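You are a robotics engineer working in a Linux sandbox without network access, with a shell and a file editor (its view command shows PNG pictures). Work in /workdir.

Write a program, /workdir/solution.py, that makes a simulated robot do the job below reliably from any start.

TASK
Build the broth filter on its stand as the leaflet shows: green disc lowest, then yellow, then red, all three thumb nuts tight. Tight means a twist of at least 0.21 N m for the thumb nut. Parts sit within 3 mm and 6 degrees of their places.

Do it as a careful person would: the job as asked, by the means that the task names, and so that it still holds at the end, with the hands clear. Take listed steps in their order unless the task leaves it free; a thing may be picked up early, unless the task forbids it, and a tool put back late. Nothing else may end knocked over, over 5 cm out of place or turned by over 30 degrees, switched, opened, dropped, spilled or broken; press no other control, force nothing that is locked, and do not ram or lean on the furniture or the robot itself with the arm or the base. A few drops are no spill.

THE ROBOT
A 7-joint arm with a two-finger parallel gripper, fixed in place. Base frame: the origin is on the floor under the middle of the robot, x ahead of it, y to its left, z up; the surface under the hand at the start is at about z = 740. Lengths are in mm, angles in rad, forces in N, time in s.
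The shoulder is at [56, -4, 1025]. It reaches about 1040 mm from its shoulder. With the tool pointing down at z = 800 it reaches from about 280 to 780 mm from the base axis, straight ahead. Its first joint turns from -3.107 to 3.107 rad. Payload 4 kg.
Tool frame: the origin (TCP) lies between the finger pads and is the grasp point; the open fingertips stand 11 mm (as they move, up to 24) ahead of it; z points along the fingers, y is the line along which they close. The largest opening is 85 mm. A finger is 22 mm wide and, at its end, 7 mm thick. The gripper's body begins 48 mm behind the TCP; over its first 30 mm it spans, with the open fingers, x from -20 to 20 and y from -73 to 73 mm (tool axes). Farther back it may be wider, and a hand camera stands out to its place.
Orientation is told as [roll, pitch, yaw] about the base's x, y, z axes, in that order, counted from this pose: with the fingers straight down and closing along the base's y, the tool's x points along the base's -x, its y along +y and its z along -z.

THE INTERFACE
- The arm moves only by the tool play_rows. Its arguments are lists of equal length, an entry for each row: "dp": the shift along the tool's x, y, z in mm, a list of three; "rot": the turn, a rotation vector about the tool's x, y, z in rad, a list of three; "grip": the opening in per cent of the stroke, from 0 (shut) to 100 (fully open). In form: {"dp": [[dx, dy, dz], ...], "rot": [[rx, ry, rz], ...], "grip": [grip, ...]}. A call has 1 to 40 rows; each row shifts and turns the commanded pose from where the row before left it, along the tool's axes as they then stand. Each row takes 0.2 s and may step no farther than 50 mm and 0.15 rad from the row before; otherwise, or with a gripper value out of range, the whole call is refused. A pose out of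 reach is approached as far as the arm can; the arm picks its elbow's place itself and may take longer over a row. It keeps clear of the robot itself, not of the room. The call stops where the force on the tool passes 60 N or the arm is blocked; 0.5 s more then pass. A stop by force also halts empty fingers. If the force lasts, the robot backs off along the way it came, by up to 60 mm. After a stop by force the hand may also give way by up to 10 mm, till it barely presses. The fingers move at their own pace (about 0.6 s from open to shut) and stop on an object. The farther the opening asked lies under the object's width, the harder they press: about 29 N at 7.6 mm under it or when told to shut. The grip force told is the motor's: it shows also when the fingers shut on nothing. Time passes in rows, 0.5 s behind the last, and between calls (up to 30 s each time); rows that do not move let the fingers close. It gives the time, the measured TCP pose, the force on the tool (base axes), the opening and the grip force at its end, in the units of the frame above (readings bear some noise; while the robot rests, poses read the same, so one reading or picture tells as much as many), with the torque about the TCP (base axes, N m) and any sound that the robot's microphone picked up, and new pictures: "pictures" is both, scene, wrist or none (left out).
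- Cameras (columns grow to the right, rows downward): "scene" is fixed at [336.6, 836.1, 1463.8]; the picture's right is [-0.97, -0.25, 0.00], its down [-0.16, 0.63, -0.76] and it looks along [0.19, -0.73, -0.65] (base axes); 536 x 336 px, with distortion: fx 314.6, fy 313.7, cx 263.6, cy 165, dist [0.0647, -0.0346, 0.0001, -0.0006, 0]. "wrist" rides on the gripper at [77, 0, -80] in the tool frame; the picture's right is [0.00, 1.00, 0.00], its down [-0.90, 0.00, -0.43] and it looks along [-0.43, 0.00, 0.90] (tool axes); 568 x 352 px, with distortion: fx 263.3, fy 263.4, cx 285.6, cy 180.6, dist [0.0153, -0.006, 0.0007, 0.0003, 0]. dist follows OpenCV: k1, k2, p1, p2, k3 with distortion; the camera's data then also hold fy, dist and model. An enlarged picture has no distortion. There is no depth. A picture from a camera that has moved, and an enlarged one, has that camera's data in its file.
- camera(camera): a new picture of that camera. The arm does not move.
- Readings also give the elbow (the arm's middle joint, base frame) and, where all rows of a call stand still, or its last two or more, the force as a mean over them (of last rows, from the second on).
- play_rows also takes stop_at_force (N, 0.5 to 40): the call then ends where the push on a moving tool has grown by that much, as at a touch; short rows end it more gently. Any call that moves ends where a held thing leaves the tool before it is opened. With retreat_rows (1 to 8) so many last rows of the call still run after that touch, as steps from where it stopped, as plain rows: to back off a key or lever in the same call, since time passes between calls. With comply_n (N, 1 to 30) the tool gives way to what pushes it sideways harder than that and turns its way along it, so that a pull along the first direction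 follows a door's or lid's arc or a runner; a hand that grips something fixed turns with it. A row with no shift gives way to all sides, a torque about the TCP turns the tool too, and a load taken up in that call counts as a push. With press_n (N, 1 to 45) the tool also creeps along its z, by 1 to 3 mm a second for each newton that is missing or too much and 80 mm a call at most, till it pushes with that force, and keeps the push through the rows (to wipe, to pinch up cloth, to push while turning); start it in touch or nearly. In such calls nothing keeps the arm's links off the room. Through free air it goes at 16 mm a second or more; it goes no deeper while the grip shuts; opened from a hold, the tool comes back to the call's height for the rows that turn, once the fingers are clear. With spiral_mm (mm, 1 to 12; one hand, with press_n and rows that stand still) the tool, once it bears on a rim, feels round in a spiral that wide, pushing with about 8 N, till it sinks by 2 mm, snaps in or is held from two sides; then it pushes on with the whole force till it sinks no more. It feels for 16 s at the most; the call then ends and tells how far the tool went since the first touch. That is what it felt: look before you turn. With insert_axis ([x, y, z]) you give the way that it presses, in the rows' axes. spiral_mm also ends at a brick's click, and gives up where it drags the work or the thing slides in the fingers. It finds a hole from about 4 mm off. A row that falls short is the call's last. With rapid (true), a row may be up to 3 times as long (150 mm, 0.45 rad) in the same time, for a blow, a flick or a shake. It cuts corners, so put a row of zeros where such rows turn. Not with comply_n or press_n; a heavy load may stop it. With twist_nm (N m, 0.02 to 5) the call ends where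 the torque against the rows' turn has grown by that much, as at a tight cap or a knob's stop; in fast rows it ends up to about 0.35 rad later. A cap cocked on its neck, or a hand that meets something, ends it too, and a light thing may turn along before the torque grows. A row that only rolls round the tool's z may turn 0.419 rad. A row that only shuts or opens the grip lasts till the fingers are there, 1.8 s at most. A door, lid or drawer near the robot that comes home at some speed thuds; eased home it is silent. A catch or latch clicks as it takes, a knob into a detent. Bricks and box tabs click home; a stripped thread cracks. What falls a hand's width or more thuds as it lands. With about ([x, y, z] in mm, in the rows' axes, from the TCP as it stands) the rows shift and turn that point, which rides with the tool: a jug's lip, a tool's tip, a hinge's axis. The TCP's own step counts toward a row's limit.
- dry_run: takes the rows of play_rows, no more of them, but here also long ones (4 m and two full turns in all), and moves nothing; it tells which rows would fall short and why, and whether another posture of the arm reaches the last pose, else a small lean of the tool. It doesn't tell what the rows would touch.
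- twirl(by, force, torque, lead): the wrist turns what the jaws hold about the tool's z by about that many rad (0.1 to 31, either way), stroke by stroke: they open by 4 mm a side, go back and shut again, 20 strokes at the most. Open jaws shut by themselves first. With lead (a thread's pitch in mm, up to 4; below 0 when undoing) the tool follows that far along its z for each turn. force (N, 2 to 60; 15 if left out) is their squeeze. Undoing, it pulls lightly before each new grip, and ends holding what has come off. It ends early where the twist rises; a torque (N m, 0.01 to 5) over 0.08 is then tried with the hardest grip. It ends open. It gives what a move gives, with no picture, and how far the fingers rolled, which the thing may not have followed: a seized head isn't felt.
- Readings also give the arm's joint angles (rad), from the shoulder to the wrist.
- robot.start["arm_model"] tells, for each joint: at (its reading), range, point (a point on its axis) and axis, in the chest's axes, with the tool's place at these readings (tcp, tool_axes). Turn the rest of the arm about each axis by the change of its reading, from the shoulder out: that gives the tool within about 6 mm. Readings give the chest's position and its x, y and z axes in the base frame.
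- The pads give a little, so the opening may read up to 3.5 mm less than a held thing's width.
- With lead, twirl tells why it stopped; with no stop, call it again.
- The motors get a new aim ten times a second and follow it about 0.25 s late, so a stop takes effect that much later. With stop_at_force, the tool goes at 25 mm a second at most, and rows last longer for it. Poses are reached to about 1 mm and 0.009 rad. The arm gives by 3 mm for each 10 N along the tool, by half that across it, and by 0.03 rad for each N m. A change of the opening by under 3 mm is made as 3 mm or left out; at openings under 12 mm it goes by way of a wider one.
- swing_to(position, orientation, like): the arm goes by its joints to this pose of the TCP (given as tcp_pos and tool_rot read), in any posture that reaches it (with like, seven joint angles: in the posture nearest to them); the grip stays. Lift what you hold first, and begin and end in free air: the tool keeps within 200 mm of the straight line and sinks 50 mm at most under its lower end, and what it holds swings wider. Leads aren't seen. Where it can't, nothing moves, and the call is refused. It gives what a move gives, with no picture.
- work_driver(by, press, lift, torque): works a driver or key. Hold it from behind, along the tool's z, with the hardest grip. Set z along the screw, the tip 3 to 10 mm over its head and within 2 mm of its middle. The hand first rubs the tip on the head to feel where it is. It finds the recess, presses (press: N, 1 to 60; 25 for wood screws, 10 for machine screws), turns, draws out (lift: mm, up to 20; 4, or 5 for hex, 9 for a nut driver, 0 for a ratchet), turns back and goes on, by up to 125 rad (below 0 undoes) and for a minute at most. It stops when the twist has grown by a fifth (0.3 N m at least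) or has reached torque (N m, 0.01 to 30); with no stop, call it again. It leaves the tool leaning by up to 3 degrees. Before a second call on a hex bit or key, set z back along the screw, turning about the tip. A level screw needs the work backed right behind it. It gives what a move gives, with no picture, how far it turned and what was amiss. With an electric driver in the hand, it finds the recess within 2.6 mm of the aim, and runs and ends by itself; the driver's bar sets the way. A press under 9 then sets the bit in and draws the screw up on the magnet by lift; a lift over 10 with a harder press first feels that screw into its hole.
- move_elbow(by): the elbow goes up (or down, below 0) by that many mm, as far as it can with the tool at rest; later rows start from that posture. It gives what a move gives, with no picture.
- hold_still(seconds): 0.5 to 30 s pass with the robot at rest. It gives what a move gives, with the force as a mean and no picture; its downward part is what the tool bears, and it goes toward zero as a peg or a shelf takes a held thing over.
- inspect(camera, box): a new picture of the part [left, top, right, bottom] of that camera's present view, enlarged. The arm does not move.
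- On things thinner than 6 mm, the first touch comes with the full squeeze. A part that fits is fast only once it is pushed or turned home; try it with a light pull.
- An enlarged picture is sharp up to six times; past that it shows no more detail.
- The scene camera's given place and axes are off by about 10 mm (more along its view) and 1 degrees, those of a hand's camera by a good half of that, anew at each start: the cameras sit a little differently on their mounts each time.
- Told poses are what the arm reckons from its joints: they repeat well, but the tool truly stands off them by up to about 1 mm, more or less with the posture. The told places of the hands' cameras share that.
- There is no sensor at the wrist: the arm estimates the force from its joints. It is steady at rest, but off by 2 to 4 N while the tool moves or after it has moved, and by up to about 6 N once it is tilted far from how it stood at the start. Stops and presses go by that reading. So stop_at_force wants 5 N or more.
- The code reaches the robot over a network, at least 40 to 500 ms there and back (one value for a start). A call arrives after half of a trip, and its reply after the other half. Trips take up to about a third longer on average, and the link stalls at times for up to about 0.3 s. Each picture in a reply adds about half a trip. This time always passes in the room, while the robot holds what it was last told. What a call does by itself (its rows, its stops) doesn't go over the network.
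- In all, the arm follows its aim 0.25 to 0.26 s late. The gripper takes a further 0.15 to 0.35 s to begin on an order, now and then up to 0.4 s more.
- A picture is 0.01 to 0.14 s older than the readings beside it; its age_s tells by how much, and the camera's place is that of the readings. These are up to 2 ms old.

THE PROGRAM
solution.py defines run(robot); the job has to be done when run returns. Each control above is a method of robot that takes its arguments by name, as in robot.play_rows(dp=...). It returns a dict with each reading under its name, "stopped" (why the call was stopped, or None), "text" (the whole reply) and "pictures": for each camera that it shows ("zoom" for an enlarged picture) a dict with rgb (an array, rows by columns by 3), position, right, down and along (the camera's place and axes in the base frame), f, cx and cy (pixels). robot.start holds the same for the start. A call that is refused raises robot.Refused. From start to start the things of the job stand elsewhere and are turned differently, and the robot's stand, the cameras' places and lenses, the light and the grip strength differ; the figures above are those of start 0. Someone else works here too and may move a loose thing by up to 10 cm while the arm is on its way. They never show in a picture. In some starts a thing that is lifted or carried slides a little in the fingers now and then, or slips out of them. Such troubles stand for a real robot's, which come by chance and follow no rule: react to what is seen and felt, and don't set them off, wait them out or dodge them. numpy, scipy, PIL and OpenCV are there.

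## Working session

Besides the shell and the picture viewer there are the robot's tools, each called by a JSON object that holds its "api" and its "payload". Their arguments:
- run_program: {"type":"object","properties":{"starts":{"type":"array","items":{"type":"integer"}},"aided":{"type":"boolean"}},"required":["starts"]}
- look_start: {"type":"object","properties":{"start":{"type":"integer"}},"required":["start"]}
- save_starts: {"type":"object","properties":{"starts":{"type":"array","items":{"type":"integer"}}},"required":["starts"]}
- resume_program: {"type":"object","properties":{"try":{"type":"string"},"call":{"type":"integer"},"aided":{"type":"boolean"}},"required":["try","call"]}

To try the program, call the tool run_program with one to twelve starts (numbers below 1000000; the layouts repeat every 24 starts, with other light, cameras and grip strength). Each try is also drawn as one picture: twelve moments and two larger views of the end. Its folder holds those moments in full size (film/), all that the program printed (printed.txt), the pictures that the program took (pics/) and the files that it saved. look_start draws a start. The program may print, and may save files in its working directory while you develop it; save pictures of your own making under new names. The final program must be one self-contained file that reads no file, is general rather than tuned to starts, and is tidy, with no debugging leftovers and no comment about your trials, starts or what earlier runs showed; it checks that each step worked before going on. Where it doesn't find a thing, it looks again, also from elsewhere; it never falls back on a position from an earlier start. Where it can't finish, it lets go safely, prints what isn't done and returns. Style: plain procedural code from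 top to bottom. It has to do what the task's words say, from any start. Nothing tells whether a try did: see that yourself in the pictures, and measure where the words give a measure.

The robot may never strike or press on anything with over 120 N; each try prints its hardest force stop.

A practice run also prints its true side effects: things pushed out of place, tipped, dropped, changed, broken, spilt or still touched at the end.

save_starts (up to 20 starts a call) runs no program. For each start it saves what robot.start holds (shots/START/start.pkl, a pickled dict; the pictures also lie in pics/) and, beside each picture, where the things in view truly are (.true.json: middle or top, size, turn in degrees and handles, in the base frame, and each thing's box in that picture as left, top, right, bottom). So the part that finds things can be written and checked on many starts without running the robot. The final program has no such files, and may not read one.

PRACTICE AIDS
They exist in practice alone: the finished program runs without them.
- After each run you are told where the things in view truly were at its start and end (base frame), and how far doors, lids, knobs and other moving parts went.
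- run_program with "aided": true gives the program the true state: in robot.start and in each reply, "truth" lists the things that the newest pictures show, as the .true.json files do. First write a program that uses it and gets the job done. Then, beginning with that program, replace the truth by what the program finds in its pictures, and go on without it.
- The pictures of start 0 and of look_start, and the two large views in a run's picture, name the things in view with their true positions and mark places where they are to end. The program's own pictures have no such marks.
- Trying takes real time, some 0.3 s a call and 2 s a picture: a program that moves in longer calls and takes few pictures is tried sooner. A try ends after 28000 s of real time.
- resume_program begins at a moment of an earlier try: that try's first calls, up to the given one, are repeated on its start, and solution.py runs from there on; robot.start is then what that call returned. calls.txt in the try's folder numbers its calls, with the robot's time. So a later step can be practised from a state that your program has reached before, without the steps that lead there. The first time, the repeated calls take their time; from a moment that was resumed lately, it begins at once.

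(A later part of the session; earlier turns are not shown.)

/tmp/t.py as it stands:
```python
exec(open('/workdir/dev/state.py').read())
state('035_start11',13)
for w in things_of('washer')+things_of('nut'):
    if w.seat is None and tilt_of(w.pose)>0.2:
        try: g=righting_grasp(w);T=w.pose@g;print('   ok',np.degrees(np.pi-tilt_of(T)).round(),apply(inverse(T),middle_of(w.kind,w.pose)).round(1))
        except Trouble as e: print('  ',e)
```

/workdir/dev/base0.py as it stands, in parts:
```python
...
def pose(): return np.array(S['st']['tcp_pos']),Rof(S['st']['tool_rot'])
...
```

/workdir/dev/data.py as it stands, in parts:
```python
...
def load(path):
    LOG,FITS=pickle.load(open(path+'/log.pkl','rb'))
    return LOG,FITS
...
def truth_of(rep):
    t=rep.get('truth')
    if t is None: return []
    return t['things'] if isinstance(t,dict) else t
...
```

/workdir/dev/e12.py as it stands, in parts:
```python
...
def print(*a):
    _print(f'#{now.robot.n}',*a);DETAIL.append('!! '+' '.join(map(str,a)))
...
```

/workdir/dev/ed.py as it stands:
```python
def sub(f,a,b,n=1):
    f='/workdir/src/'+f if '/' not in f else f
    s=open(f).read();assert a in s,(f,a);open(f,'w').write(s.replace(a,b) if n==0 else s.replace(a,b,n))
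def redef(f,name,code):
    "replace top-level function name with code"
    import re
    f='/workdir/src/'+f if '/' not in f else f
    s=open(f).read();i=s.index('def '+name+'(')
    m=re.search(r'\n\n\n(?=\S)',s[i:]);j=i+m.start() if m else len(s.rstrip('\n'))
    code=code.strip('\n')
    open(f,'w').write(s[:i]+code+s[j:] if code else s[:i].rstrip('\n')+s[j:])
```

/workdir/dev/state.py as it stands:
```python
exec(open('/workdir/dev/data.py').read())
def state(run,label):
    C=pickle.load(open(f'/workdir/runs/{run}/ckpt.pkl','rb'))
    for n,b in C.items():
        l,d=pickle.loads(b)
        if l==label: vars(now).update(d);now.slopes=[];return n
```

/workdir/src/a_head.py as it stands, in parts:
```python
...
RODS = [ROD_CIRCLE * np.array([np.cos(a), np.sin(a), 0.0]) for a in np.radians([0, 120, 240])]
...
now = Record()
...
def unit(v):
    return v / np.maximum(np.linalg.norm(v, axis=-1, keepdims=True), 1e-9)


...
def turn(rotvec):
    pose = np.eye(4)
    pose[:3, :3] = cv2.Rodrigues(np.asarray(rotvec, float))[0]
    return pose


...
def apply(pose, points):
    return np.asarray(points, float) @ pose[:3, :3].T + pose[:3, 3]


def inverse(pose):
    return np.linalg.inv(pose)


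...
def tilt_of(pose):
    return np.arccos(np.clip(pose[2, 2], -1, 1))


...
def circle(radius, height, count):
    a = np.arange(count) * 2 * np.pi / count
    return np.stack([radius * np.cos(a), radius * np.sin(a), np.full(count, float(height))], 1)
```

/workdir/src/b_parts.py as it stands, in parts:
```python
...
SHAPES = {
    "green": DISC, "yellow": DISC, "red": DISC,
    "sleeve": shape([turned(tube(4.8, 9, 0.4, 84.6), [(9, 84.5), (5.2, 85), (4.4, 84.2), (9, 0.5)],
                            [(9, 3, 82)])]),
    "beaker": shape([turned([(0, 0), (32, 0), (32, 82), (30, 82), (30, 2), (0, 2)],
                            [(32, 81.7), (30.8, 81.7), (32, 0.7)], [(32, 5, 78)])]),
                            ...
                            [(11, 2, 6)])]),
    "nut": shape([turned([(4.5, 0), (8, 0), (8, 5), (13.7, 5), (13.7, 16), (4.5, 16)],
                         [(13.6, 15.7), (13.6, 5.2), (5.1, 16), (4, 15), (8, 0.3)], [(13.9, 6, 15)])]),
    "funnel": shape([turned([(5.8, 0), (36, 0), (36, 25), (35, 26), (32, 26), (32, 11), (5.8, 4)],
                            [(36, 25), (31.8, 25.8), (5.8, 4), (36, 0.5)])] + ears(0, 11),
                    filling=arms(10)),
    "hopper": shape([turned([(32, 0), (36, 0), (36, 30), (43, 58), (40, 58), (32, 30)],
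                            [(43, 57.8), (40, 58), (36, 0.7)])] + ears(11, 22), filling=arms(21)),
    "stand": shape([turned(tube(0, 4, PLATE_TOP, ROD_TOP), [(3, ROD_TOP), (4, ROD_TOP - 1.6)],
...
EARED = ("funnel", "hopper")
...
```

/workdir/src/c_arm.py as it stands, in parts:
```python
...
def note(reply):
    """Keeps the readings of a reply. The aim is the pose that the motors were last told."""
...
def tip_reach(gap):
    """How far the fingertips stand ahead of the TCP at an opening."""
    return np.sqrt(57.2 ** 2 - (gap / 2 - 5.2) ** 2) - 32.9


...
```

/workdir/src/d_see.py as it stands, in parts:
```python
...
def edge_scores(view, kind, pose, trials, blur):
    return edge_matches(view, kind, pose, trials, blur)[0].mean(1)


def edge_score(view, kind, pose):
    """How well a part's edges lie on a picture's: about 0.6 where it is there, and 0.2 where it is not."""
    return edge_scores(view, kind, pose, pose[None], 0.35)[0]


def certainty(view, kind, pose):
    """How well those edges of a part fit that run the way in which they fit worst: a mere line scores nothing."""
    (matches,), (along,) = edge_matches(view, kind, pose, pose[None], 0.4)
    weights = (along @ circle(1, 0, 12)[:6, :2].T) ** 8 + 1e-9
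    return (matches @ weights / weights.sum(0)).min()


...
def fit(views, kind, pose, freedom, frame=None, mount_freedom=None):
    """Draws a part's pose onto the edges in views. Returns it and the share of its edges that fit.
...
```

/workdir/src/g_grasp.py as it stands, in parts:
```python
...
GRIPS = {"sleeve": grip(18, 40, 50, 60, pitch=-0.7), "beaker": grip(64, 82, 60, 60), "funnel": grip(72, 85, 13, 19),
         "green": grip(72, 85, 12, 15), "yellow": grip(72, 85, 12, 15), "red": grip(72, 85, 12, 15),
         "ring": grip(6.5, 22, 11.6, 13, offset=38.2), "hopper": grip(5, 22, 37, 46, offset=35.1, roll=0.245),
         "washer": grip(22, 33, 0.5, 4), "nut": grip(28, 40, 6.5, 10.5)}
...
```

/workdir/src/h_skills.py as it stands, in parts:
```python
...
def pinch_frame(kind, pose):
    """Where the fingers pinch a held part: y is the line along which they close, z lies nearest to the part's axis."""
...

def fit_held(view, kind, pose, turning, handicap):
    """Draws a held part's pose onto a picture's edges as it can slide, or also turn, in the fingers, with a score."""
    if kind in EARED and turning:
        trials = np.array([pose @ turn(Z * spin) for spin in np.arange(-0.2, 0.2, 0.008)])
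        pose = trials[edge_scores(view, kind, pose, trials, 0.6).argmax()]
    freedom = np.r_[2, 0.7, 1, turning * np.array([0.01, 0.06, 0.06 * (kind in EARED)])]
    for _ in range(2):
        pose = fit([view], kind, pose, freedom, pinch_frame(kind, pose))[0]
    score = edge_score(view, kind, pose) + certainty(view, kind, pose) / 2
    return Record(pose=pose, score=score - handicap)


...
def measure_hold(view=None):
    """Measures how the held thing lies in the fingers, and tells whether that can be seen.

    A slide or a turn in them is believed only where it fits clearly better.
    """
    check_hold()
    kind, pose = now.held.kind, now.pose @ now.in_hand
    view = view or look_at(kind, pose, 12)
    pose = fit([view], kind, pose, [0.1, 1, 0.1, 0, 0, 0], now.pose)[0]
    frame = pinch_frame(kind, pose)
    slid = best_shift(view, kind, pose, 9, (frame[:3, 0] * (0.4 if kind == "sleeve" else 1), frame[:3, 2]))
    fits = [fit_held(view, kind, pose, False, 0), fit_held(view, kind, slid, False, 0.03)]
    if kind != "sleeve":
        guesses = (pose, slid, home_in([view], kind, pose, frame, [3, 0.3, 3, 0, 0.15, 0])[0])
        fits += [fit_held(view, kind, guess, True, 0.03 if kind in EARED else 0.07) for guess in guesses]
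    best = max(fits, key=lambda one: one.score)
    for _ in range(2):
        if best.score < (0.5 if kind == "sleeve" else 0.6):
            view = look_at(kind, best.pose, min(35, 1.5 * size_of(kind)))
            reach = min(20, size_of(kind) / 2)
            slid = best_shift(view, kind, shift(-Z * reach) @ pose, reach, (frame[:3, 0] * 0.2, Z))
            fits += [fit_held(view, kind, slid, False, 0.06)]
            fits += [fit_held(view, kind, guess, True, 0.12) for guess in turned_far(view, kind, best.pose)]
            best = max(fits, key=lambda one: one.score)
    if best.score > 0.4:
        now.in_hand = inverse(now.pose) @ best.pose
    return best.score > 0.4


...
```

```bash
cd /workdir && awk '/#316 /,/#323 /' runs/036_start0/detail.txt | cut -c1-260; echo; awk '/#36[0-9] /{p=1} p{print} /#377 /{exit}' runs/036_start0/detail.txt | tail -42 | cut -c1-220
```

```text
   #316 t574.9 play_rows n24  p[517.1, -458.2, 812.7] F[-3.0, 3.6, 4.7] g32.7 q3=-0.265 
   fit#317 washer q0.66 e0.77 at [517.7, -462.2, 739.6] moved [-0.2, 0.2, 0.0] turn [0.0, 0.0, 0.0]
   #318 t576.3 play_rows n3  p[518.3, -458.0, 781.3] F[-3.2, 5.3, 3.6] g32.7 q3=-0.251 
   fit#319 washer q0.62 e0.72 at [517.7, -462.1, 739.6] moved [-0.0, 0.0, 0.0] turn [0.0, 0.0, 0.0]
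   #320 t577.9 play_rows n5 {'stop_at_force': 9} p[516.2, -457.3, 771.3] F[-2.1, 1.7, -0.2] g32.7 q3=-0.25 stopped in row 4: the force on the tool changed by as much as was asked; the commanded pose now lies on the row's line, as far along as the tool got
   #321 t579.0 play_rows n3 {'stop_at_force': 9} p[516.1, -456.9, 771.5] F[-1.2, -0.1, 0.5] g32.7 q3=-0.255 stopped in row 2: the force on the tool changed by as much as was asked; the commanded pose now lies on the row's line, as far along as the tool got
   #322 t579.8 play_rows n1  p[517.0, -456.8, 787.5] F[-3.4, 2.4, 0.6] g32.7 q3=-0.262 
!! washer: the fingers met something beside the washer; trying again.
   #323 t581.0 play_rows n3  p[516.9, -456.9, 824.4] F[-4.2, 0.6, 0.3] g32.7 q3=-0.279 

   fit#370 washer q0.20 e0.26 at [645.1, 112.1, 1034.5] moved [-0.1, 0.0, -0.0] turn [-0.0, -0.0, 0.0]
   fit#370 washer q0.20 e0.27 at [645.1, 112.2, 1034.5] moved [0.0, 0.1, 0.0] turn [-0.0, -0.0, -0.0]
   fit#370 washer q0.15 e0.38 at [645.2, 112.6, 1034.3] moved [0.1, 0.4, -0.2] turn [-0.0, -0.0, -0.0]
   fit#370 washer q0.59 e0.42 at [645.4, 113.2, 1034.4] moved [0.2, -0.1, -0.1] turn [-0.0, -0.0, -0.0]
   fit#370 washer q0.58 e0.42 at [645.4, 113.1, 1034.3] moved [0.0, -0.1, -0.1] turn [-0.0, -0.0, -0.0]
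   fit#370 washer q0.32 e0.37 at [645.3, 112.8, 1034.2] moved [0.2, 0.7, -0.3] turn [2.5, 0.4, 0.0]
   fit#370 washer q0.44 e0.43 at [645.4, 113.1, 1034.2] moved [0.2, 0.3, 0.0] turn [-1.2, -0.2, 0.0]
   fit#370 washer q0.59 e0.41 at [645.4, 113.2, 1034.4] moved [0.2, -0.1, -0.1] turn [-0.1, -0.0, 0.0]
   fit#370 washer q0.59 e0.42 at [645.4, 113.1, 1034.3] moved [0.0, -0.1, -0.1] turn [-0.1, -0.0, 0.0]
   fit#370 washer q0.24 e0.30 at [645.8, 114.9, 1040.7] moved [-0.1, 0.4, -0.1] turn [0.1, 0.0, -0.0]
   fit#370 washer q0.25 e0.29 at [645.8, 115.1, 1040.7] moved [-0.0, 0.2, 0.0] turn [0.6, 0.1, 0.0]
   fit#371 washer q0.68 e0.44 at [645.4, 112.3, 1033.4] moved [0.3, 0.2, 0.2] turn [-0.0, -0.0, -0.0]
   fit#371 washer q0.70 e0.44 at [645.4, 112.4, 1033.6] moved [0.0, 0.2, 0.2] turn [-0.0, -0.0, -0.0]
   fit#371 washer q0.16 e0.29 at [645.2, 108.6, 1016.8] moved [0.0, 0.1, -0.1] turn [0.1, 0.0, 0.0]
   fit#371 washer q0.17 e0.29 at [645.3, 108.7, 1016.8] moved [0.0, 0.0, -0.1] turn [-0.1, -0.0, 0.0]
   fit#371 washer q0.21 e0.30 at [645.1, 115.4, 1021.2] moved [-0.1, -0.2, 0.0] turn [-0.4, -0.1, -0.0]
   fit#371 washer q0.22 e0.30 at [645.1, 115.3, 1021.2] moved [-0.0, -0.0, -0.0] turn [-0.2, -0.0, 0.0]
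   fit#371 washer q0.21 e0.29 at [645.9, 117.4, 1019.7] moved [-0.1, -0.2, 0.1] turn [-1.0, -0.2, 0.0]
   fit#371 washer q0.20 e0.29 at [645.9, 117.4, 1019.8] moved [-0.0, -0.0, 0.1] turn [-0.4, -0.1, 0.0]
   fit#371 washer q0.29 e0.47 at [643.9, 105.6, 1017.4] moved [-0.0, 0.0, -0.1] turn [0.3, 0.1, -0.0]
   fit#371 washer q0.28 e0.47 at [643.9, 105.7, 1017.3] moved [-0.0, 0.0, -0.0] turn [0.0, 0.0, 0.0]
   fit#371 washer q0.34 e0.40 at [644.5, 107.6, 1018.9] moved [0.0, 0.1, -0.1] turn [0.1, 0.0, 0.0]
   fit#371 washer q0.30 e0.40 at [644.5, 107.6, 1018.9] moved [-0.0, -0.0, -0.0] turn [-0.0, -0.0, 0.0]
   fit#372 washer q0.70 e0.45 at [645.4, 112.7, 1033.7] moved [0.2, 0.1, 0.1] turn [-0.0, -0.0, -0.0]
   fit#372 washer q0.70 e0.45 at [645.4, 112.7, 1033.8] moved [0.0, 0.0, 0.0] turn [-0.0, -0.0, -0.0]
   fit#372 washer q0.18 e0.31 at [645.0, 109.3, 1017.5] moved [0.0, 0.1, -0.1] turn [0.3, 0.0, 0.0]
   fit#372 washer q0.20 e0.30 at [645.0, 109.3, 1017.5] moved [0.0, 0.0, -0.0] turn [0.1, 0.0, 0.0]
   fit#372 washer q0.17 e0.29 at [645.5, 115.7, 1019.1] moved [-0.1, -0.0, 0.0] turn [0.2, 0.0, -0.0]
   fit#372 washer q0.19 e0.29 at [645.3, 115.7, 1019.1] moved [-0.1, 0.0, 0.0] turn [0.1, 0.0, 0.0]
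   fit#372 washer q0.19 e0.31 at [645.0, 116.3, 1021.4] moved [0.1, -0.1, 0.0] turn [0.3, 0.0, 0.0]
   fit#372 washer q0.19 e0.31 at [645.1, 116.3, 1021.4] moved [0.0, 0.0, -0.0] turn [0.3, 0.1, 0.0]
   fit#372 washer q0.25 e0.46 at [644.2, 106.9, 1018.5] moved [-0.0, 0.0, -0.1] turn [0.2, 0.0, -0.0]
   fit#372 washer q0.25 e0.46 at [644.2, 106.9, 1018.5] moved [-0.0, 0.0, -0.0] turn [0.1, 0.0, 0.0]
   fit#372 washer q0.28 e0.32 at [644.2, 105.3, 1020.1] moved [0.1, -0.2, -0.0] turn [0.0, 0.0, 0.0]
   fit#372 washer q0.27 e0.32 at [644.3, 105.2, 1020.1] moved [0.0, -0.1, -0.0] turn [-0.0, -0.0, 0.0]
   fit#372 rods q0.55 e0.54 at [579.5, 71.8, 740.0] moved [0.2, 0.3, 0.0] turn [0.0, 0.0, 0.0]
   #373 t669.7 play_rows n1  p[645.5, 115.8, 1047.0] F[-2.6, -1.1, -0.2] g20.5 q3=-0.002 
   #374 t670.5 play_rows n1  p[644.3, 115.6, 1037.8] F[-3.5, -0.8, -0.2] g20.5 q3=-0.003 
   #375 t672.3 play_rows n6 {'stop_at_force': 8} p[644.9, 116.5, 1025.3] F[-1.5, 1.7, -1.4] g20.5 q3=0.038 
   #376 t673.9 play_rows n5 {'stop_at_force': 13} p[644.9, 116.8, 1014.8] F[-2.2, 1.0, 1.9] g20.5 q3=0.035 
!! washer: the washer did not go down to its seat; trying again.
   #377 t675.1 play_rows n3  p[645.2, 115.2, 1063.5] F[-2.6, 0.2, -1.1] g20.5 q3=0.038 
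```

```bash
cd /workdir && grep -E "^   #3(6[0-9]|7[0-9]) |^!!" runs/036_start11/detail.txt | cut -c1-200 | sed -n 1,24p; python dev/pics.py 3 0.8 036_start0:319 :366 :372 11:370 :374 5:352
```

```text
!! washer: the washer is not where it was; trying again.
   #360 t823.9 play_rows n34  p[564.0, 36.1, 1043.6] F[1.5, 1.7, -2.0] g33.2 q3=-1.028 
   #362 t829.8 swing_to n0  p[563.4, 36.4, 1043.6] F[0.9, 1.0, -0.9] g33.2 q3=-0.033 
   #363 t834.3 play_rows n18  p[570.9, 25.4, 810.9] F[0.6, 1.3, -1.6] g33.2 q3=0.489 
   #365 t836.7 play_rows n3  p[571.2, 25.9, 779.1] F[0.7, 0.9, -1.8] g33.2 q3=0.457 
   #367 t839.3 play_rows n5 {'stop_at_force': 9} p[570.8, 26.3, 764.2] F[-0.4, 2.0, -2.0] g33.2 q3=0.442 
   #368 t841.0 play_rows n1  p[570.6, 26.4, 764.3] F[-0.4, 2.2, -1.9] g20.4 q3=0.442 mean force: [-0.44, 2.1, -1.93]
   #369 t842.7 play_rows n4  p[570.9, 26.0, 799.3] F[0.7, 1.0, -1.9] g20.4 q3=0.468 
   #371 t846.5 swing_to n0  p[571.2, 26.0, 799.8] F[1.2, 0.5, -2.9] g20.4 q3=0.002 
   #372 t851.5 play_rows n20  p[507.3, 210.6, 1057.0] F[-0.4, 1.6, -1.2] g20.4 q3=-0.442 
   #374 t853.7 play_rows n1  p[505.9, 212.1, 1043.9] F[0.4, 0.9, -1.0] g20.4 q3=-0.44 
   #375 t855.0 play_rows n1  p[506.3, 212.5, 1036.7] F[-0.7, 1.1, -1.1] g20.4 q3=-0.44 
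   #376 t857.2 play_rows n6 {'stop_at_force': 8} p[506.3, 211.8, 1023.6] F[0.6, -2.7, -0.3] g20.4 q3=-0.436 
   #377 t859.5 play_rows n5 {'stop_at_force': 13} p[505.8, 211.9, 1014.4] F[-0.1, -2.7, -0.1] g20.4 q3=-0.435 stopped in row 5: the force on the tool changed by as much as was asked; the commanded pos
   #378 t861.4 play_rows n3 {'stop_at_force': 13} p[506.0, 211.8, 1014.4] F[-0.3, -2.1, 0.3] g20.4 q3=-0.436 stopped in row 3: the force on the tool changed by as much as was asked; the commanded pose
!! washer: the washer did not go down to its seat; trying again.
   #379 t863.0 play_rows n3  p[505.4, 212.2, 1067.2] F[1.6, 0.7, -2.5] g20.4 q3=-0.443 
!! DROP nut at [573.0, 76.0, 939.0]
!! nut: the nut is not in the fingers; trying again.
!! nut: the stand is not where it was; trying again.
!! nut: the nut had shifted in the fingers; trying again.
!! nut: the nut had shifted in the fingers; trying again.
!! nut: the nut had shifted in the fingers; trying again.
!! DONE
```

View /tmp/m.png

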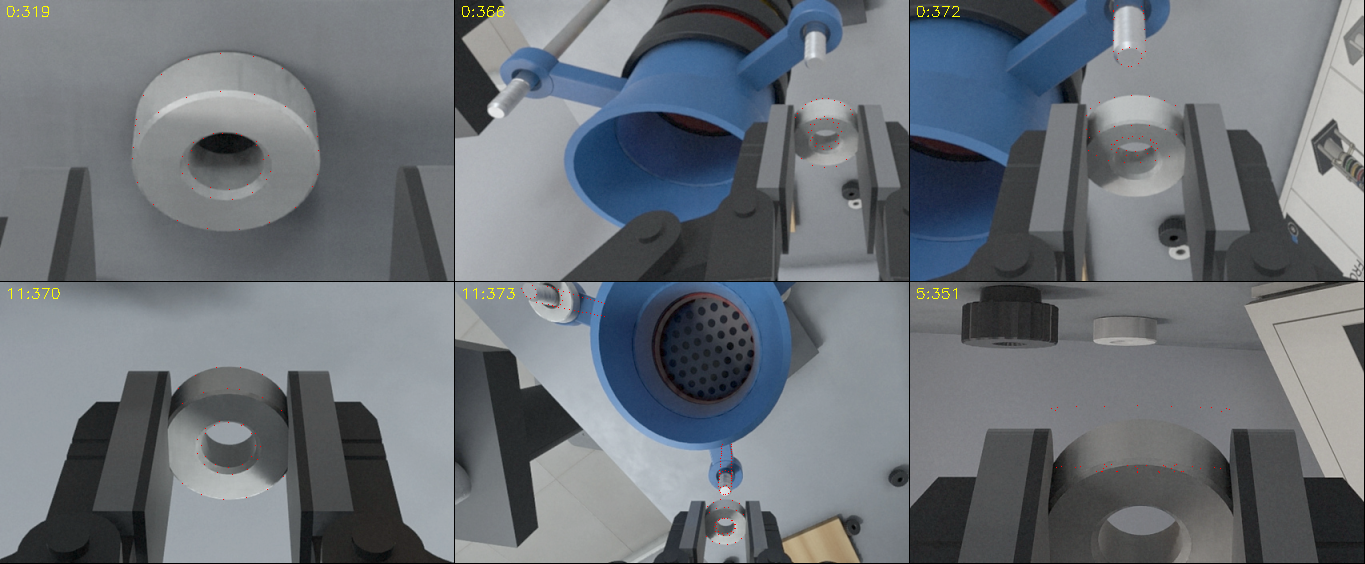

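```bash
cd /workdir && cat > /tmp/q.py <<'EOF'
exec(open('/workdir/dev/data.py').read())
for run,ns in (('036_start0',(318,320,321,374,375,376)),('036_start11',(375,376,377,378))):
    LOG,F=load('runs/'+run)
    for m,name,kw,rep,pics in LOG:
        if m in ns:
            note(rep);d=now.pose[:3,:3]@np.sum(kw['dp'],0)
            print(run,m,'dp',d.round(1),'p',rep['tcp_pos'],'tilt',np.degrees(np.pi-tilt_of(now.pose)).round(1),'F',rep['contact_force'],'T',rep['wrist_torque'],[ (t['name'][-6:],t['foot_top_z'],t['tilt']) for t in truth_of(rep) if 'hopper' in t['name']])
            if m in(376,320) and run[-2:]=='t0': print(rep['text'][:900])
EOF
python /tmp/q.py; for r in 0 3 5 6 11; do grep -B1 -A3 "stop_at_force': 13" runs/036_start$r/detail.txt | grep "stop_at_force': 13" | awk '{print $1,$7,$8,$9,$10,$11,$12,$15}' | grep -E " 10[01][0-9]\.[0-9]\]" | tr '\n' ';'; echo; done
```

```text
036_start0 318 dp [ -0.1  -0.6 -32.1] p [518.3, -458.0, 781.3] tilt 8.8 F [-3.2, 5.3, 3.6] T [-0.44, -0.47, -0.1] [('hopper', [964.0, 1022.0], 0)]
036_start0 320 dp [ -0.3  -0.3 -15.2] p [516.2, -457.3, 771.3] tilt 8.6 F [-2.1, 1.7, -0.2] T [0.05, -0.2, -0.14] [('hopper', [964.0, 1022.0], 0)]
time_s: 577.9
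tcp_pos: [516.2, -457.3, 771.3]
tool_rot: [-0.005, -0.15, -1.411]
contact_force: [-2.1, 1.7, -0.2]
wrist_torque: [0.05, -0.2, -0.14]
finger_gap: 32.7
grasp_force: 0.0
joint angles: [-0.86, 1.009, -0.25, 1.18, 0.401, 0.89, 2.225]
elbow: [287.1, -273.0, 1250.0]
joints allow a turn about the tool's z of: [6.109, -1.047]
chest position: [0.0, 0.1, 1024.9]
chest axes: [[1.0, 0.0, 0.0], [0.0, 1.0, -0.0001], [0.0, 0.0001, 1.0]]
stopped in row 4: the force on the tool changed by as much as was asked; the commanded pose now lies on the row's line, as far along as the tool got
036_start0 321 dp [ 1.  -1.9 -5.9] p [516.1, -456.9, 771.5] tilt 8.4 F [-1.2, -0.1, 0.5] T [0.11, -0.13, -0.04] [('hopper', [964.0, 1022.0], 0)]
036_start0 374 dp [-0.2 -0.  -8.2] p [644.3, 115.6, 1037.8] tilt 8.9 F [-3.5, -0.8, -0.2] T [0.09, -0.39, -0.05] [('hopper', [964.0, 1022.0], 0)]
036_start0 375 dp [ -0.1   0.2 -13.1] p [644.9, 116.5, 1025.3] tilt 8.4 F [-1.5, 1.7, -1.4] T [0.09, -0.06, -0.09] [('hopper', [964.0, 1022.0], 0)]
036_start0 376 dp [ -0.1  -0.  -15.9] p [644.9, 116.8, 1014.8] tilt 8.2 F [-2.2, 1.0, 1.9] T [0.06, -0.3, -0.07] [('hopper', [964.0, 1022.0], 0)]
time_s: 673.9
tcp_pos: [644.9, 116.8, 1014.8]
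tool_rot: [0.002, -0.143, -1.712]
contact_force: [-2.2, 1.0, 1.9]
wrist_torque: [0.06, -0.3, -0.07]
finger_gap: 20.5
grasp_force: 29.1
joint angles: [0.276, 0.785, 0.035, 0.789, 0.106, 1.621, 1.182]
elbow: [348.0, 76.0, 1322.1]
joints allow a turn about the tool's z of: [4.538, -2.094]
chest position: [-0.2, 0.1, 1024.9]
chest axes: [[1.0, 0.0, 0.0002], [0.0, 1.0, 0.0], [-0.0002, 0.0, 1.0]]
036_start11 375 dp [ 0.1  0.2 -7.9] p [506.3, 212.5, 1036.7] tilt 0.1 F [-0.7, 1.1, -1.1] T [0.01, 0.04, 0.02] [('hopper', [964.0, 1022.0], 0)]
036_start11 376 dp [  0.   -0.1 -13.1] p [506.3, 211.8, 1023.6] tilt 0.5 F [0.6, -2.7, -0.3] T [-0.04, 0.05, 0.15] [('hopper', [964.0, 1022.0], 0)]
036_start11 377 dp [  0.1   0.1 -15.8] p [505.8, 211.9, 1014.4] tilt 0.7 F [-0.1, -2.7, -0.1] T [-0.1, -0.06, 0.1] [('hopper', [964.0, 1022.0], 0)]
036_start11 378 dp [ 0.5  0.8 -6.9] p [506.0, 211.8, 1014.4] tilt 0.3 F [-0.3, -2.1, 0.3] T [-0.14, -0.16, 0.03] [('hopper', [964.0, 1022.0], 0)]
#310 p[584.6, -5.8, 1010.5] F[-3.2, 0.7, 4.0] ;#376 p[644.9, 116.8, 1014.8] F[-2.2, 1.0, 1.9] ;#410 p[513.5, 107.7, 1008.6] F[-1.7, -0.3, 3.9] ;
#324 p[466.4, 357.2, 1008.5] F[0.5, 2.1, 3.7] ;#342 p[340.2, 323.9, 1008.5] F[-0.4, 1.1, 2.7] ;#361 p[431.0, 233.0, 1009.0] F[1.2, 0.9, 2.1] ;
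#374 p[380.6, 455.1, 1007.3] F[0.1, -0.7, 1.1] ;#391 p[291.5, 555.7, 1010.9] F[-0.3, -0.3, 4.5] ;
#425 p[367.8, 457.4, 1009.2] F[-0.9, 0.8, 4.4] ;#460 p[237.6, 425.5, 1010.5] F[2.1, -0.7, 3.8] ;#545 p[333.2, 330.5, 1009.6] F[2.1, 0.7, 3.7] ;
#302 p[527.6, 339.8, 1007.1] F[2.0, 1.2, 0.7] ;#352 p[407.6, 293.5, 1009.6] F[1.5, 0.4, 1.0] ;#377 p[505.8, 211.9, 1014.4] F[-0.1, -2.7, -0.1] stopped;#378 p[506.0, 211.8, 1014.4] F[-0.3, -2.1, 0.3] stopped;#397 p[506.8, 209.5, 1008.8] F[2.1, 1.3, 3.3] ;
```

```bash
cd /workdir && awk '/#343 /{p=1} p{print} /#357 /{exit}' runs/036_start5/detail.txt | grep -v "e0.[0-3]" | cut -c1-190 | tail -32;  python dev/pics.py 3 0.8 036_start5:345 :347 :349 :350 :351 :353
```

```text
   fit#347 washer q0.65 e0.44 at [381.1, 456.0, 1033.9] moved [-0.2, 0.0, -0.0] turn [0.2, -0.2, 0.0]
   fit#347 washer q0.65 e0.44 at [381.0, 456.0, 1033.8] moved [-0.0, 0.0, -0.0] turn [0.0, 0.0, -0.0]
   fit#347 washer q0.51 e0.45 at [378.4, 455.4, 1031.0] moved [-0.1, 0.3, 0.2] turn [-0.2, 0.3, -0.0]
   fit#347 washer q0.53 e0.45 at [378.6, 455.5, 1031.1] moved [0.1, 0.1, 0.2] turn [-0.0, 0.0, -0.0]
   fit#348 washer q0.72 e0.53 at [380.8, 456.0, 1033.1] moved [-0.1, 0.2, 0.0] turn [-0.0, 0.0, 0.0]
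   fit#348 washer q0.72 e0.53 at [380.8, 456.0, 1033.1] moved [0.0, 0.0, 0.0] turn [-0.0, -0.0, -0.0]
   fit#348 washer q0.27 e0.53 at [385.7, 456.5, 1021.1] moved [-0.0, 0.0, 0.1] turn [0.1, -0.1, 0.0]
   fit#348 washer q0.27 e0.53 at [385.7, 456.5, 1021.2] moved [0.0, 0.0, 0.1] turn [0.1, -0.1, -0.0]
   fit#348 washer q0.50 e0.47 at [376.9, 455.4, 1029.0] moved [-0.1, 0.1, 0.1] turn [0.1, -0.1, 0.0]
   fit#348 washer q0.51 e0.48 at [376.9, 455.4, 1029.1] moved [0.1, 0.0, 0.1] turn [0.1, -0.1, 0.0]
   fit#348 washer q0.46 e0.48 at [377.1, 455.3, 1029.2] moved [-0.1, 0.4, 0.1] turn [-0.1, 0.1, 0.0]
   fit#348 washer q0.51 e0.48 at [377.1, 455.4, 1029.3] moved [0.1, 0.1, 0.1] turn [-0.0, 0.0, 0.0]
   #349 t606.6 play_rows n3  p[380.0, 455.5, 1088.0] F[0.0, -0.8, -0.4] g20.4 q3=-0.237 
   #350 t613.0 play_rows n28  p[545.6, 274.7, 809.9] F[-1.3, 0.8, -0.5] g20.4 q3=-0.25 
   fit#351 washer q0.29 e0.47 at [570.4, 265.6, 783.7] moved [0.0, 0.0, 0.0] turn [-0.0, 0.0, 0.0]
   fit#351 washer q0.30 e0.47 at [570.4, 265.6, 783.9] moved [-0.0, 0.0, 0.1] turn [0.0, -0.0, -0.0]
   fit#351 washer q0.30 e0.46 at [570.4, 265.6, 783.9] moved [0.0, -0.0, 0.0] turn [0.0, -0.0, -0.0]
   fit#351 washer q0.30 e0.47 at [570.4, 265.6, 783.9] moved [-0.0, 0.0, 0.1] turn [0.0, -0.0, -0.0]
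   fit#351 washer q0.30 e0.46 at [570.4, 265.6, 783.9] moved [0.0, -0.0, 0.0] turn [0.0, -0.0, -0.0]
   fit#351 washer q0.30 e0.47 at [570.4, 265.6, 783.9] moved [-0.0, 0.0, 0.1] turn [0.2, -0.2, 0.0]
   fit#351 washer q0.29 e0.43 at [570.4, 265.6, 783.9] moved [0.0, 0.0, 0.1] turn [0.3, -0.3, 0.0]
   fit#351 washer q0.30 e0.47 at [570.4, 265.6, 783.9] moved [-0.0, 0.0, 0.1] turn [0.2, -0.2, 0.0]
   fit#351 washer q0.29 e0.43 at [570.4, 265.6, 783.9] moved [0.0, 0.0, 0.1] turn [0.3, -0.3, 0.0]
   fit#351 washer q0.31 e0.47 at [574.5, 264.2, 783.8] moved [0.0, 0.0, 0.1] turn [-0.0, 0.0, -0.0]
   fit#351 washer q0.29 e0.43 at [574.5, 264.2, 783.8] moved [-0.0, 0.0, 0.0] turn [0.1, -0.1, 0.0]
   #352 t614.4 play_rows n1  p[545.9, 274.2, 800.5] F[-0.7, -0.7, 0.4] g20.4 q3=-0.241 
   #353 t616.6 play_rows n8 {'stop_at_force': 7} p[546.1, 274.2, 770.4] F[0.0, -0.8, 2.1] g20.4 q3=-0.223 
   #354 t618.0 play_rows n1  p[546.1, 274.2, 770.4] F[0.0, -0.7, 1.9] g33.6 q3=-0.225 mean force: [-0.1, -0.66, 1.97]
   #355 t619.2 play_rows n3  p[545.0, 274.7, 802.5] F[-0.8, -0.3, -0.3] g33.6 q3=-0.239 
!! washer: the washer had shifted in the fingers; trying again.
   #356 t620.0 play_rows n1  p[545.9, 273.9, 831.4] F[-0.9, 0.2, 0.6] g33.6 q3=-0.25 
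   #357 t628.4 play_rows n38  p[545.4, 261.4, 1043.3] F[-1.1, -0.6, 1.1] g33.6 q3=0.056 
```

View /tmp/m.png

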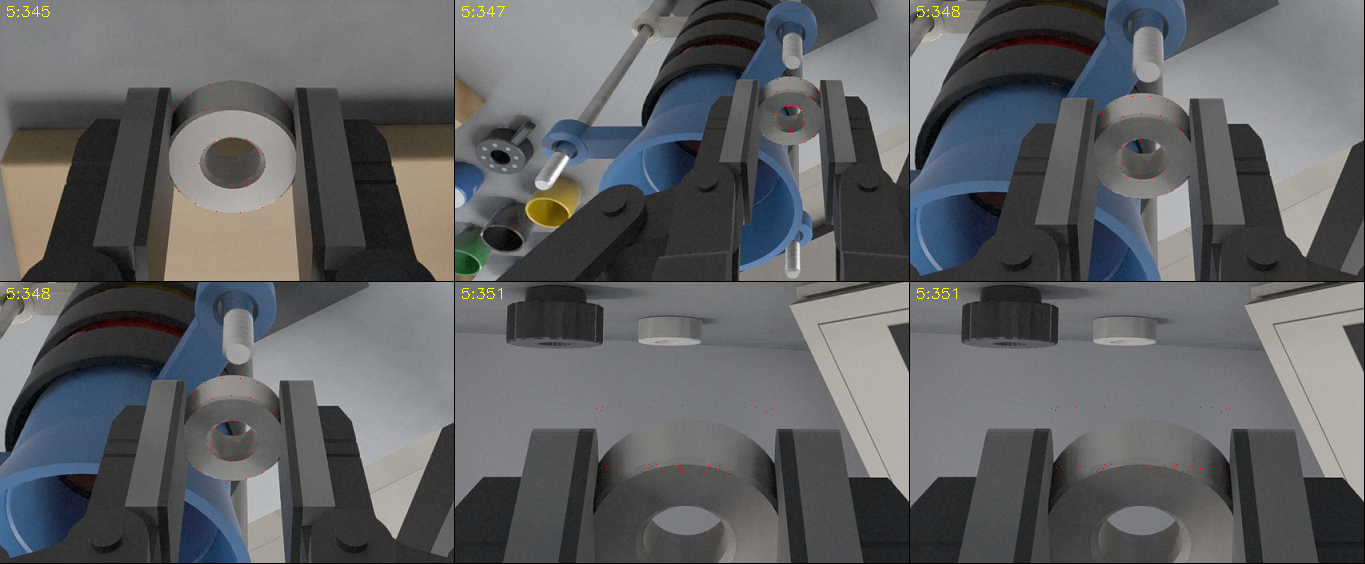

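```bash
cd /workdir && cat dev/t_hold.py dev/cases.py
```

```text
exec(open('/workdir/dev/cases.py').read())
import time
now.doubt=1.5
from collections import defaultdict
S=defaultdict(list);out=[]
def check_hold(): pass
for s,n,kind,v,p0,p1,q,t,first in held_cases(sys.argv[1]):
    if len(sys.argv)>2 and kind not in sys.argv[2:]: continue
    look_at=lambda *a:v
    now.held=Record(kind=kind)
    if first or kind!='sleeve': now.in_hand=inverse(now.pose)@p0
    t0=time.time()
    try: sc=measure_hold(v)
    except Trouble: sc=0
    p=now.pose@now.in_hand
    def er(p):
        if t is None: return (np.nan,np.nan)
        d=np.linalg.norm(middle_of(kind,p)-t['centre']);return abs(d-19*(kind in EARED)),abs(np.degrees(tilt_of(p))-min(t['tilt'],180-t['tilt']))
    S[kind].append((sc,*er(p),*er(p1),time.time()-t0))
    if sc<0.55 or er(p)[0]>3 or er(p)[1]>2.5: print(s,n,kind,'sc %.2f'%sc,'err %.1f %.1f'%er(p),'was %.1f %.1f'%er(p1),'turn',np.degrees(turn_between(p1,p)).round(0),'true tilt',t and t['tilt'])
for k,L in S.items(): print(k,np.nanmean(L,0).round(2))
# collect in-hand pictures with truth -> list of cases
exec(open('/workdir/dev/data.py').read())
def held_cases(pattern):
    for path in sorted(glob.glob('/workdir/runs/'+pattern)):
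        LOG,FITS=load(path);gf=0;first=True
        for n,name,kw,rep,pics in LOG:
            if 'tcp_pos' in rep: note(rep);gf=rep['grasp_force']
            if name=='play_rows' and kw['grip'][-1]>0: first=True
            if pics and now.gap>1 and gf>5:
                F=[f for f in FITS if f[0]==n and f[1] in GRIPS and np.linalg.norm(middle_of(f[1],f[2])-now.pose[:3,3])<70]
                if not F or F[0] is not [f for f in FITS if f[0]==n][0]: continue
                kind=F[0][1];F=[f for f in F if f[1]==kind]
                T=[t for t in truth_of(rep) if KIND.get(t['name'])==kind and np.linalg.norm(np.array(t['centre'])-now.pose[:3,3])<75]
                t=min(T,key=lambda t:np.linalg.norm(np.array(t['centre'])-now.pose[:3,3])) if T else None
                now.mount=F[0][5];now.things=[];now.held=None
                yield path[-11:].split('start')[1],n,kind,mkview(rep,list(pics.values())[-1]),F[0][2],F[-1][3],F[-1][4],t,first
                first=False
```

```bash
cd /workdir && python dev/t_hold.py '036_start[0356]' washer sleeve 2>&1 | tail -22 && cat > /tmp/e.py <<'EOF'
exec(open('/workdir/dev/ed.py').read())
sub('b_parts.py','''[(4.5, 0), (8, 0), (8, 5), (13.7, 5), (13.7, 16), (4.5, 16)],
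                         [(13.6, 15.7), (13.6, 5.2), (5.1, 16), (4, 15), (8, 0.3)], [(13.9, 6, 15)])]),''','''[(4.5, 0), (8.5, 0), (8.5, 5), (13.7, 5), (13.7, 16), (4.5, 16)],
                         [(13.6, 15.7), (13.6, 5.2), (5.1, 16), (4, 15), (8.5, 0.3), (5.1, 0), (4, 1)], [(13.9, 6, 15)])]),''')
redef('b_parts.py','arms','''
def arms(low, high):
    return [rod * share + unit(np.cross(Z, rod)) * aside + Z * height for rod in RODS
            for share in (0.53, 0.63, 0.73, 0.83) for aside in (-5, 5) for height in (low, high)]
''')
sub('b_parts.py','filling=arms(10))','filling=arms(1, 10))')
sub('b_parts.py','filling=arms(21))','filling=arms(12, 21))')
redef('h_skills.py','fit_held','''
def is_between_pads(kind, pose):
    """Whether a part at a pose would have the place at which it is pinched between the pads."""
    line = np.vstack([circle(GRIPS[kind].offset, height, 72) for height in np.linspace(0, SHAPES[kind].height, 20)])
    x, y, z = apply(inverse(now.pose) @ pose, line).T
    return np.any((np.abs(x) < 13) & (np.abs(y) < 5) & (z < tip_reach(now.gap) + 1.5))


def fit_held(view, kind, pose, turning, handicap):
    """Draws a held part's pose onto a picture's edges as it can slide, or also turn, in the fingers, with a score."""
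    if kind in EARED and turning:
        trials = np.array([pose @ turn(Z * spin) for spin in np.arange(-0.2, 0.2, 0.008)])
        pose = trials[edge_scores(view, kind, pose, trials, 0.6).argmax()]
    freedom = np.r_[2, 0.7, 1, turning * np.array([0.01, 0.06, 0.06 * (kind in EARED)])]
    for _ in range(2):
        pose, quality = fit([view], kind, pose, freedom, pinch_frame(kind, pose))
    score = edge_score(view, kind, pose) + certainty(view, kind, pose) / 2 + (quality - 0.45) / 3
    return Record(pose=pose, score=score * is_between_pads(kind, pose) - handicap)
''')
EOF
python /tmp/e.py; echo NEW; python dev/t_hold.py '036_start[0356]' washer sleeve 2>&1 | tail -22
```

```text
0 370 washer sc 1.00 err 18.4 46.4 was 7.6 17.5 turn [28.  5.  0.] true tilt 0
5 347 washer sc 1.00 err 14.6 53.3 was 2.5 2.3 turn [ 36. -43.   0.] true tilt 0
5 351 washer sc 1.00 err 14.4 52.8 was 17.7 52.0 turn [-0.  1.  0.] true tilt 53
6 440 washer sc 1.00 err 19.8 39.8 was 24.3 45.0 turn [-74. -42.  -0.] true tilt 64
6 441 washer sc 1.00 err 22.4 41.5 was 42.9 28.9 turn [-11.  -6.  -0.] true tilt 64
sleeve [1.   1.39 0.31 1.45 0.31 0.1 ]
washer [ 1.    3.42  6.5   7.77 18.1   0.41]
NEW
5 351 washer sc 0.00 err 14.5 52.8 was 17.7 52.0 turn [-0.  1.  0.] true tilt 53
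6 440 washer sc 0.00 err 21.0 38.2 was 24.3 45.0 turn [-6. -3. -0.] true tilt 64
6 441 washer sc 0.00 err 20.9 38.2 was 42.9 28.9 turn [58. 33.  0.] true tilt 64
sleeve [1.   1.39 0.31 1.45 0.31 0.1 ]
washer [ 0.93  2.6   3.72  7.77 18.1   0.33]
```

```bash
cd /workdir && (python dev/t_hold.py '036_start[0356]' ring green yellow red hopper funnel beaker > /tmp/a.txt 2>&1 & python dev/t_hold.py '036_start1[1457]' > /tmp/b.txt 2>&1; wait); tail -22 /tmp/a.txt; echo; tail -32 /tmp/b.txt
```

```text
0 267 ring sc 1.00 err 3.6 0.1 was 6.4 2.9 turn [-8. -1. -1.] true tilt 11
6 321 ring sc 0.00 err 6.9 11.7 was 6.1 10.8 turn [ 0.  1. -0.] true tilt 12
beaker [1.   1.05 0.16 1.06 0.22 0.44]
funnel [1.   0.45 0.17 0.41 0.53 0.68]
ring [0.97 1.35 0.54 1.73 1.01 0.46]
green [1.   1.26 0.15 0.98 0.46 0.39]
yellow [1.   1.01 0.2  0.98 0.46 0.38]
red [1.   1.22 0.05 0.97 0.7  0.39]
hopper [1.   0.45 0.34 0.45 0.39 0.54]

14 364 hopper sc 1.00 err 0.2 176.8 was 2.7 172.8 turn [-5. -2. -4.] true tilt 178
14 365 hopper sc 1.00 err 0.0 176.0 was 9.0 165.2 turn [-12.  -7.  -2.] true tilt 178
14 366 hopper sc 1.00 err 1.5 173.2 was 1.5 174.3 turn [1. 0. 7.] true tilt 178
14 405 hopper sc 1.00 err 0.4 176.9 was 0.4 176.1 turn [-2.  1.  5.] true tilt 178
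14 406 hopper sc 0.00 err 2.9 177.7 was 2.9 163.4 turn [-13.   7.  -4.] true tilt 178
14 407 hopper sc 1.00 err 0.0 177.8 was 2.5 151.4 turn [ 20. -18.  -1.] true tilt 178
14 712 hopper sc 0.00 err 8.3 177.8 was 4.9 173.2 turn [-0. -5.  3.] true tilt 178
14 713 hopper sc 1.00 err 0.7 176.3 was 1.8 176.5 turn [-2. -2. -8.] true tilt 178
14 714 hopper sc 1.00 err 0.7 176.4 was 5.1 173.1 turn [-1. -5. -4.] true tilt 178
14 716 hopper sc 0.00 err 5.4 5.3 was 0.9 1.2 turn [0. 4. 0.] true tilt 83
14 717 hopper sc 1.00 err 39.4 8.1 was 29.6 10.7 turn [ 4. -3.  5.] true tilt 83
14 718 hopper sc 0.00 err 34.0 5.3 was 36.6 12.1 turn [ 5. -7.  5.] true tilt 83
14 745 hopper sc 0.00 err 4.6 177.7 was 4.3 172.3 turn [-2. -5.  1.] true tilt 178
14 746 hopper sc 0.00 err 3.4 177.7 was 7.0 157.3 turn [  7. -19.  -6.] true tilt 178
14 747 hopper sc 0.00 err 3.2 177.7 was 6.8 156.6 turn [  7. -20.  -7.] true tilt 178
14 749 hopper sc 0.00 err 6.8 17.7 was 6.5 15.6 turn [  1.   2. -10.] true tilt 83
14 750 hopper sc 0.00 err 5.0 17.7 was 7.3 14.7 turn [  3.   2. -17.] true tilt 83
14 751 hopper sc 0.00 err 5.9 17.7 was 14.1 7.0 turn [ 1. 11. -9.] true tilt 83
17 221 ring sc 1.00 err 6.7 3.4 was 2.8 13.2 turn [-17.   1.   2.] true tilt 15
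17 222 ring sc 0.00 err 20.8 14.8 was 1.4 1.4 turn [14. -2.  1.] true tilt 15
17 224 ring sc 1.00 err 2.7 3.3 was 2.7 3.3 turn [ 0. -0. -0.] true tilt 2
17 226 ring sc 1.00 err 2.2 2.8 was 2.3 2.6 turn [-0. -0. -0.] true tilt 3
sleeve [1.   1.52 0.55 1.58 0.36 0.13]
beaker [1.   0.76 0.15 0.83 0.33 0.42]
funnel [1.   0.53 0.2  0.55 0.26 0.7 ]
ring [0.97 2.27 1.22 1.86 1.57 0.5 ]
green [1.   1.29 0.15 1.17 0.5  0.41]
yellow [1.   1.12 0.19 1.1  0.57 0.39]
red [1.   1.68 0.14 1.2  0.96 0.38]
hopper [ 0.57  5.47 95.45  6.45 90.33  2.1 ]
washer [0.91 2.96 0.6  8.84 6.51 0.38]
nut [0.85  nan  nan  nan  nan 0.96]
```

```bash
cd /workdir && sed 's/^def check_hold(): pass/def check_hold(): pass\ndef is_between_pads(k,p): return True/' dev/t_hold.py > /tmp/t.py && (python /tmp/t.py '036_start6' ring & python /tmp/t.py '036_start17' ring; wait); python dev/pics.py 3 0.8 036_start6:321 0:267 17:221 :222 :224 6:318
```

```text
6 319 ring sc 1.00 err 7.1 0.3 was 7.4 0.0 turn [-0. -0.  0.] true tilt 10
6 321 ring sc 1.00 err 5.9 10.9 was 6.1 10.8 turn [-0.  0. -0.] true tilt 12
ring [1.   2.15 1.32 2.24 1.57 0.58]
17 221 ring sc 1.00 err 6.7 3.4 was 2.8 13.2 turn [-17.   1.   2.] true tilt 15
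17 222 ring sc 1.00 err 5.6 2.4 was 1.4 1.4 turn [-4. -5.  2.] true tilt 15
17 224 ring sc 1.00 err 2.7 3.3 was 2.7 3.3 turn [ 0. -0. -0.] true tilt 2
17 226 ring sc 1.00 err 2.2 2.8 was 2.3 2.6 turn [-0. -0. -0.] true tilt 3
ring [1.   2.73 1.41 2.09 2.83 0.67]
```

View /tmp/m.png

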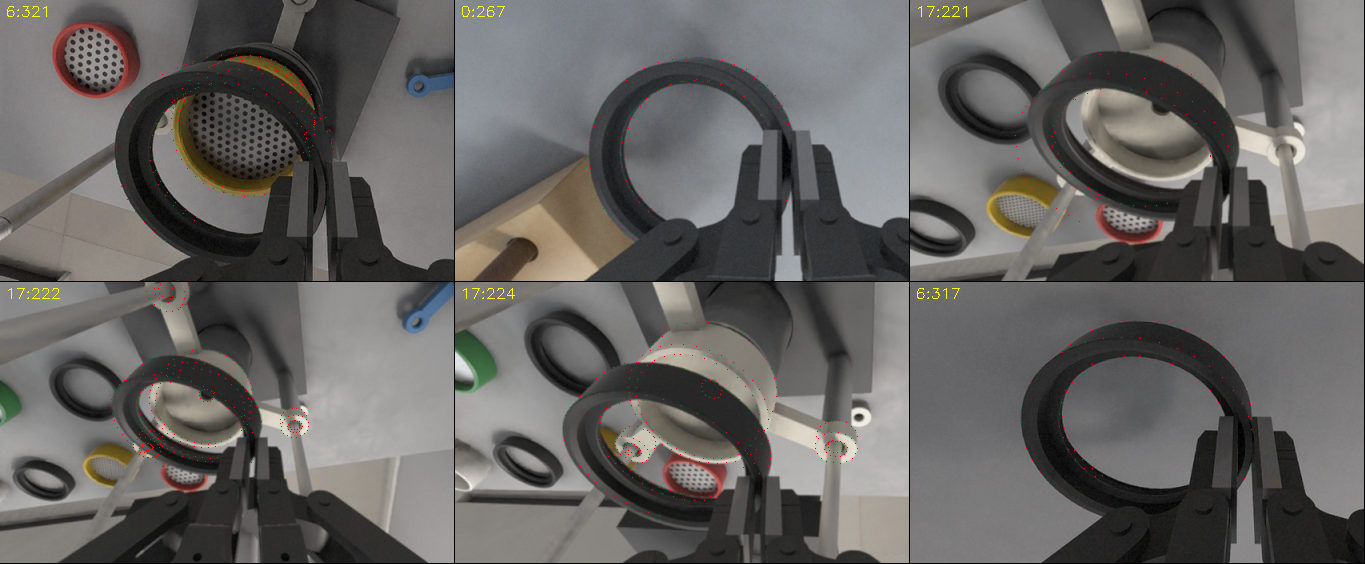

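```bash
cd /workdir && cat > /tmp/e.py <<'EOF'
exec(open('/workdir/dev/ed.py').read())
sub('h_skills.py','turning * np.array([0.01, 0.06, 0.06 * (kind in EARED)])]','turning * np.array([0.04 if kind == "ring" else 0.01, 0.06, 0.06 * (kind in EARED)])]')
sub('h_skills.py','[3, 0.3, 3, 0, 0.15, 0])[0])','[3, 0.3, 3, 0.08 * (kind == "ring"), 0.15, 0])[0])')
EOF
python /tmp/e.py; (python dev/t_hold.py '036_start[0356]' ring > /tmp/a.txt 2>&1 & python dev/t_hold.py '036_start1[1457]' ring > /tmp/b.txt 2>&1; wait); cat /tmp/a.txt /tmp/b.txt
```

```text
ring [1.   1.11 0.26 1.73 1.01 0.42]
17 221 ring sc 1.00 err 3.2 2.7 was 2.8 13.2 turn [-16.   2.   1.] true tilt 15
17 222 ring sc 0.00 err 20.8 14.8 was 1.4 1.4 turn [14. -2.  1.] true tilt 15
17 224 ring sc 1.00 err 2.3 3.5 was 2.7 3.3 turn [-0.  0.  0.] true tilt 2
ring [0.97 2.06 1.11 1.86 1.57 0.47]
```

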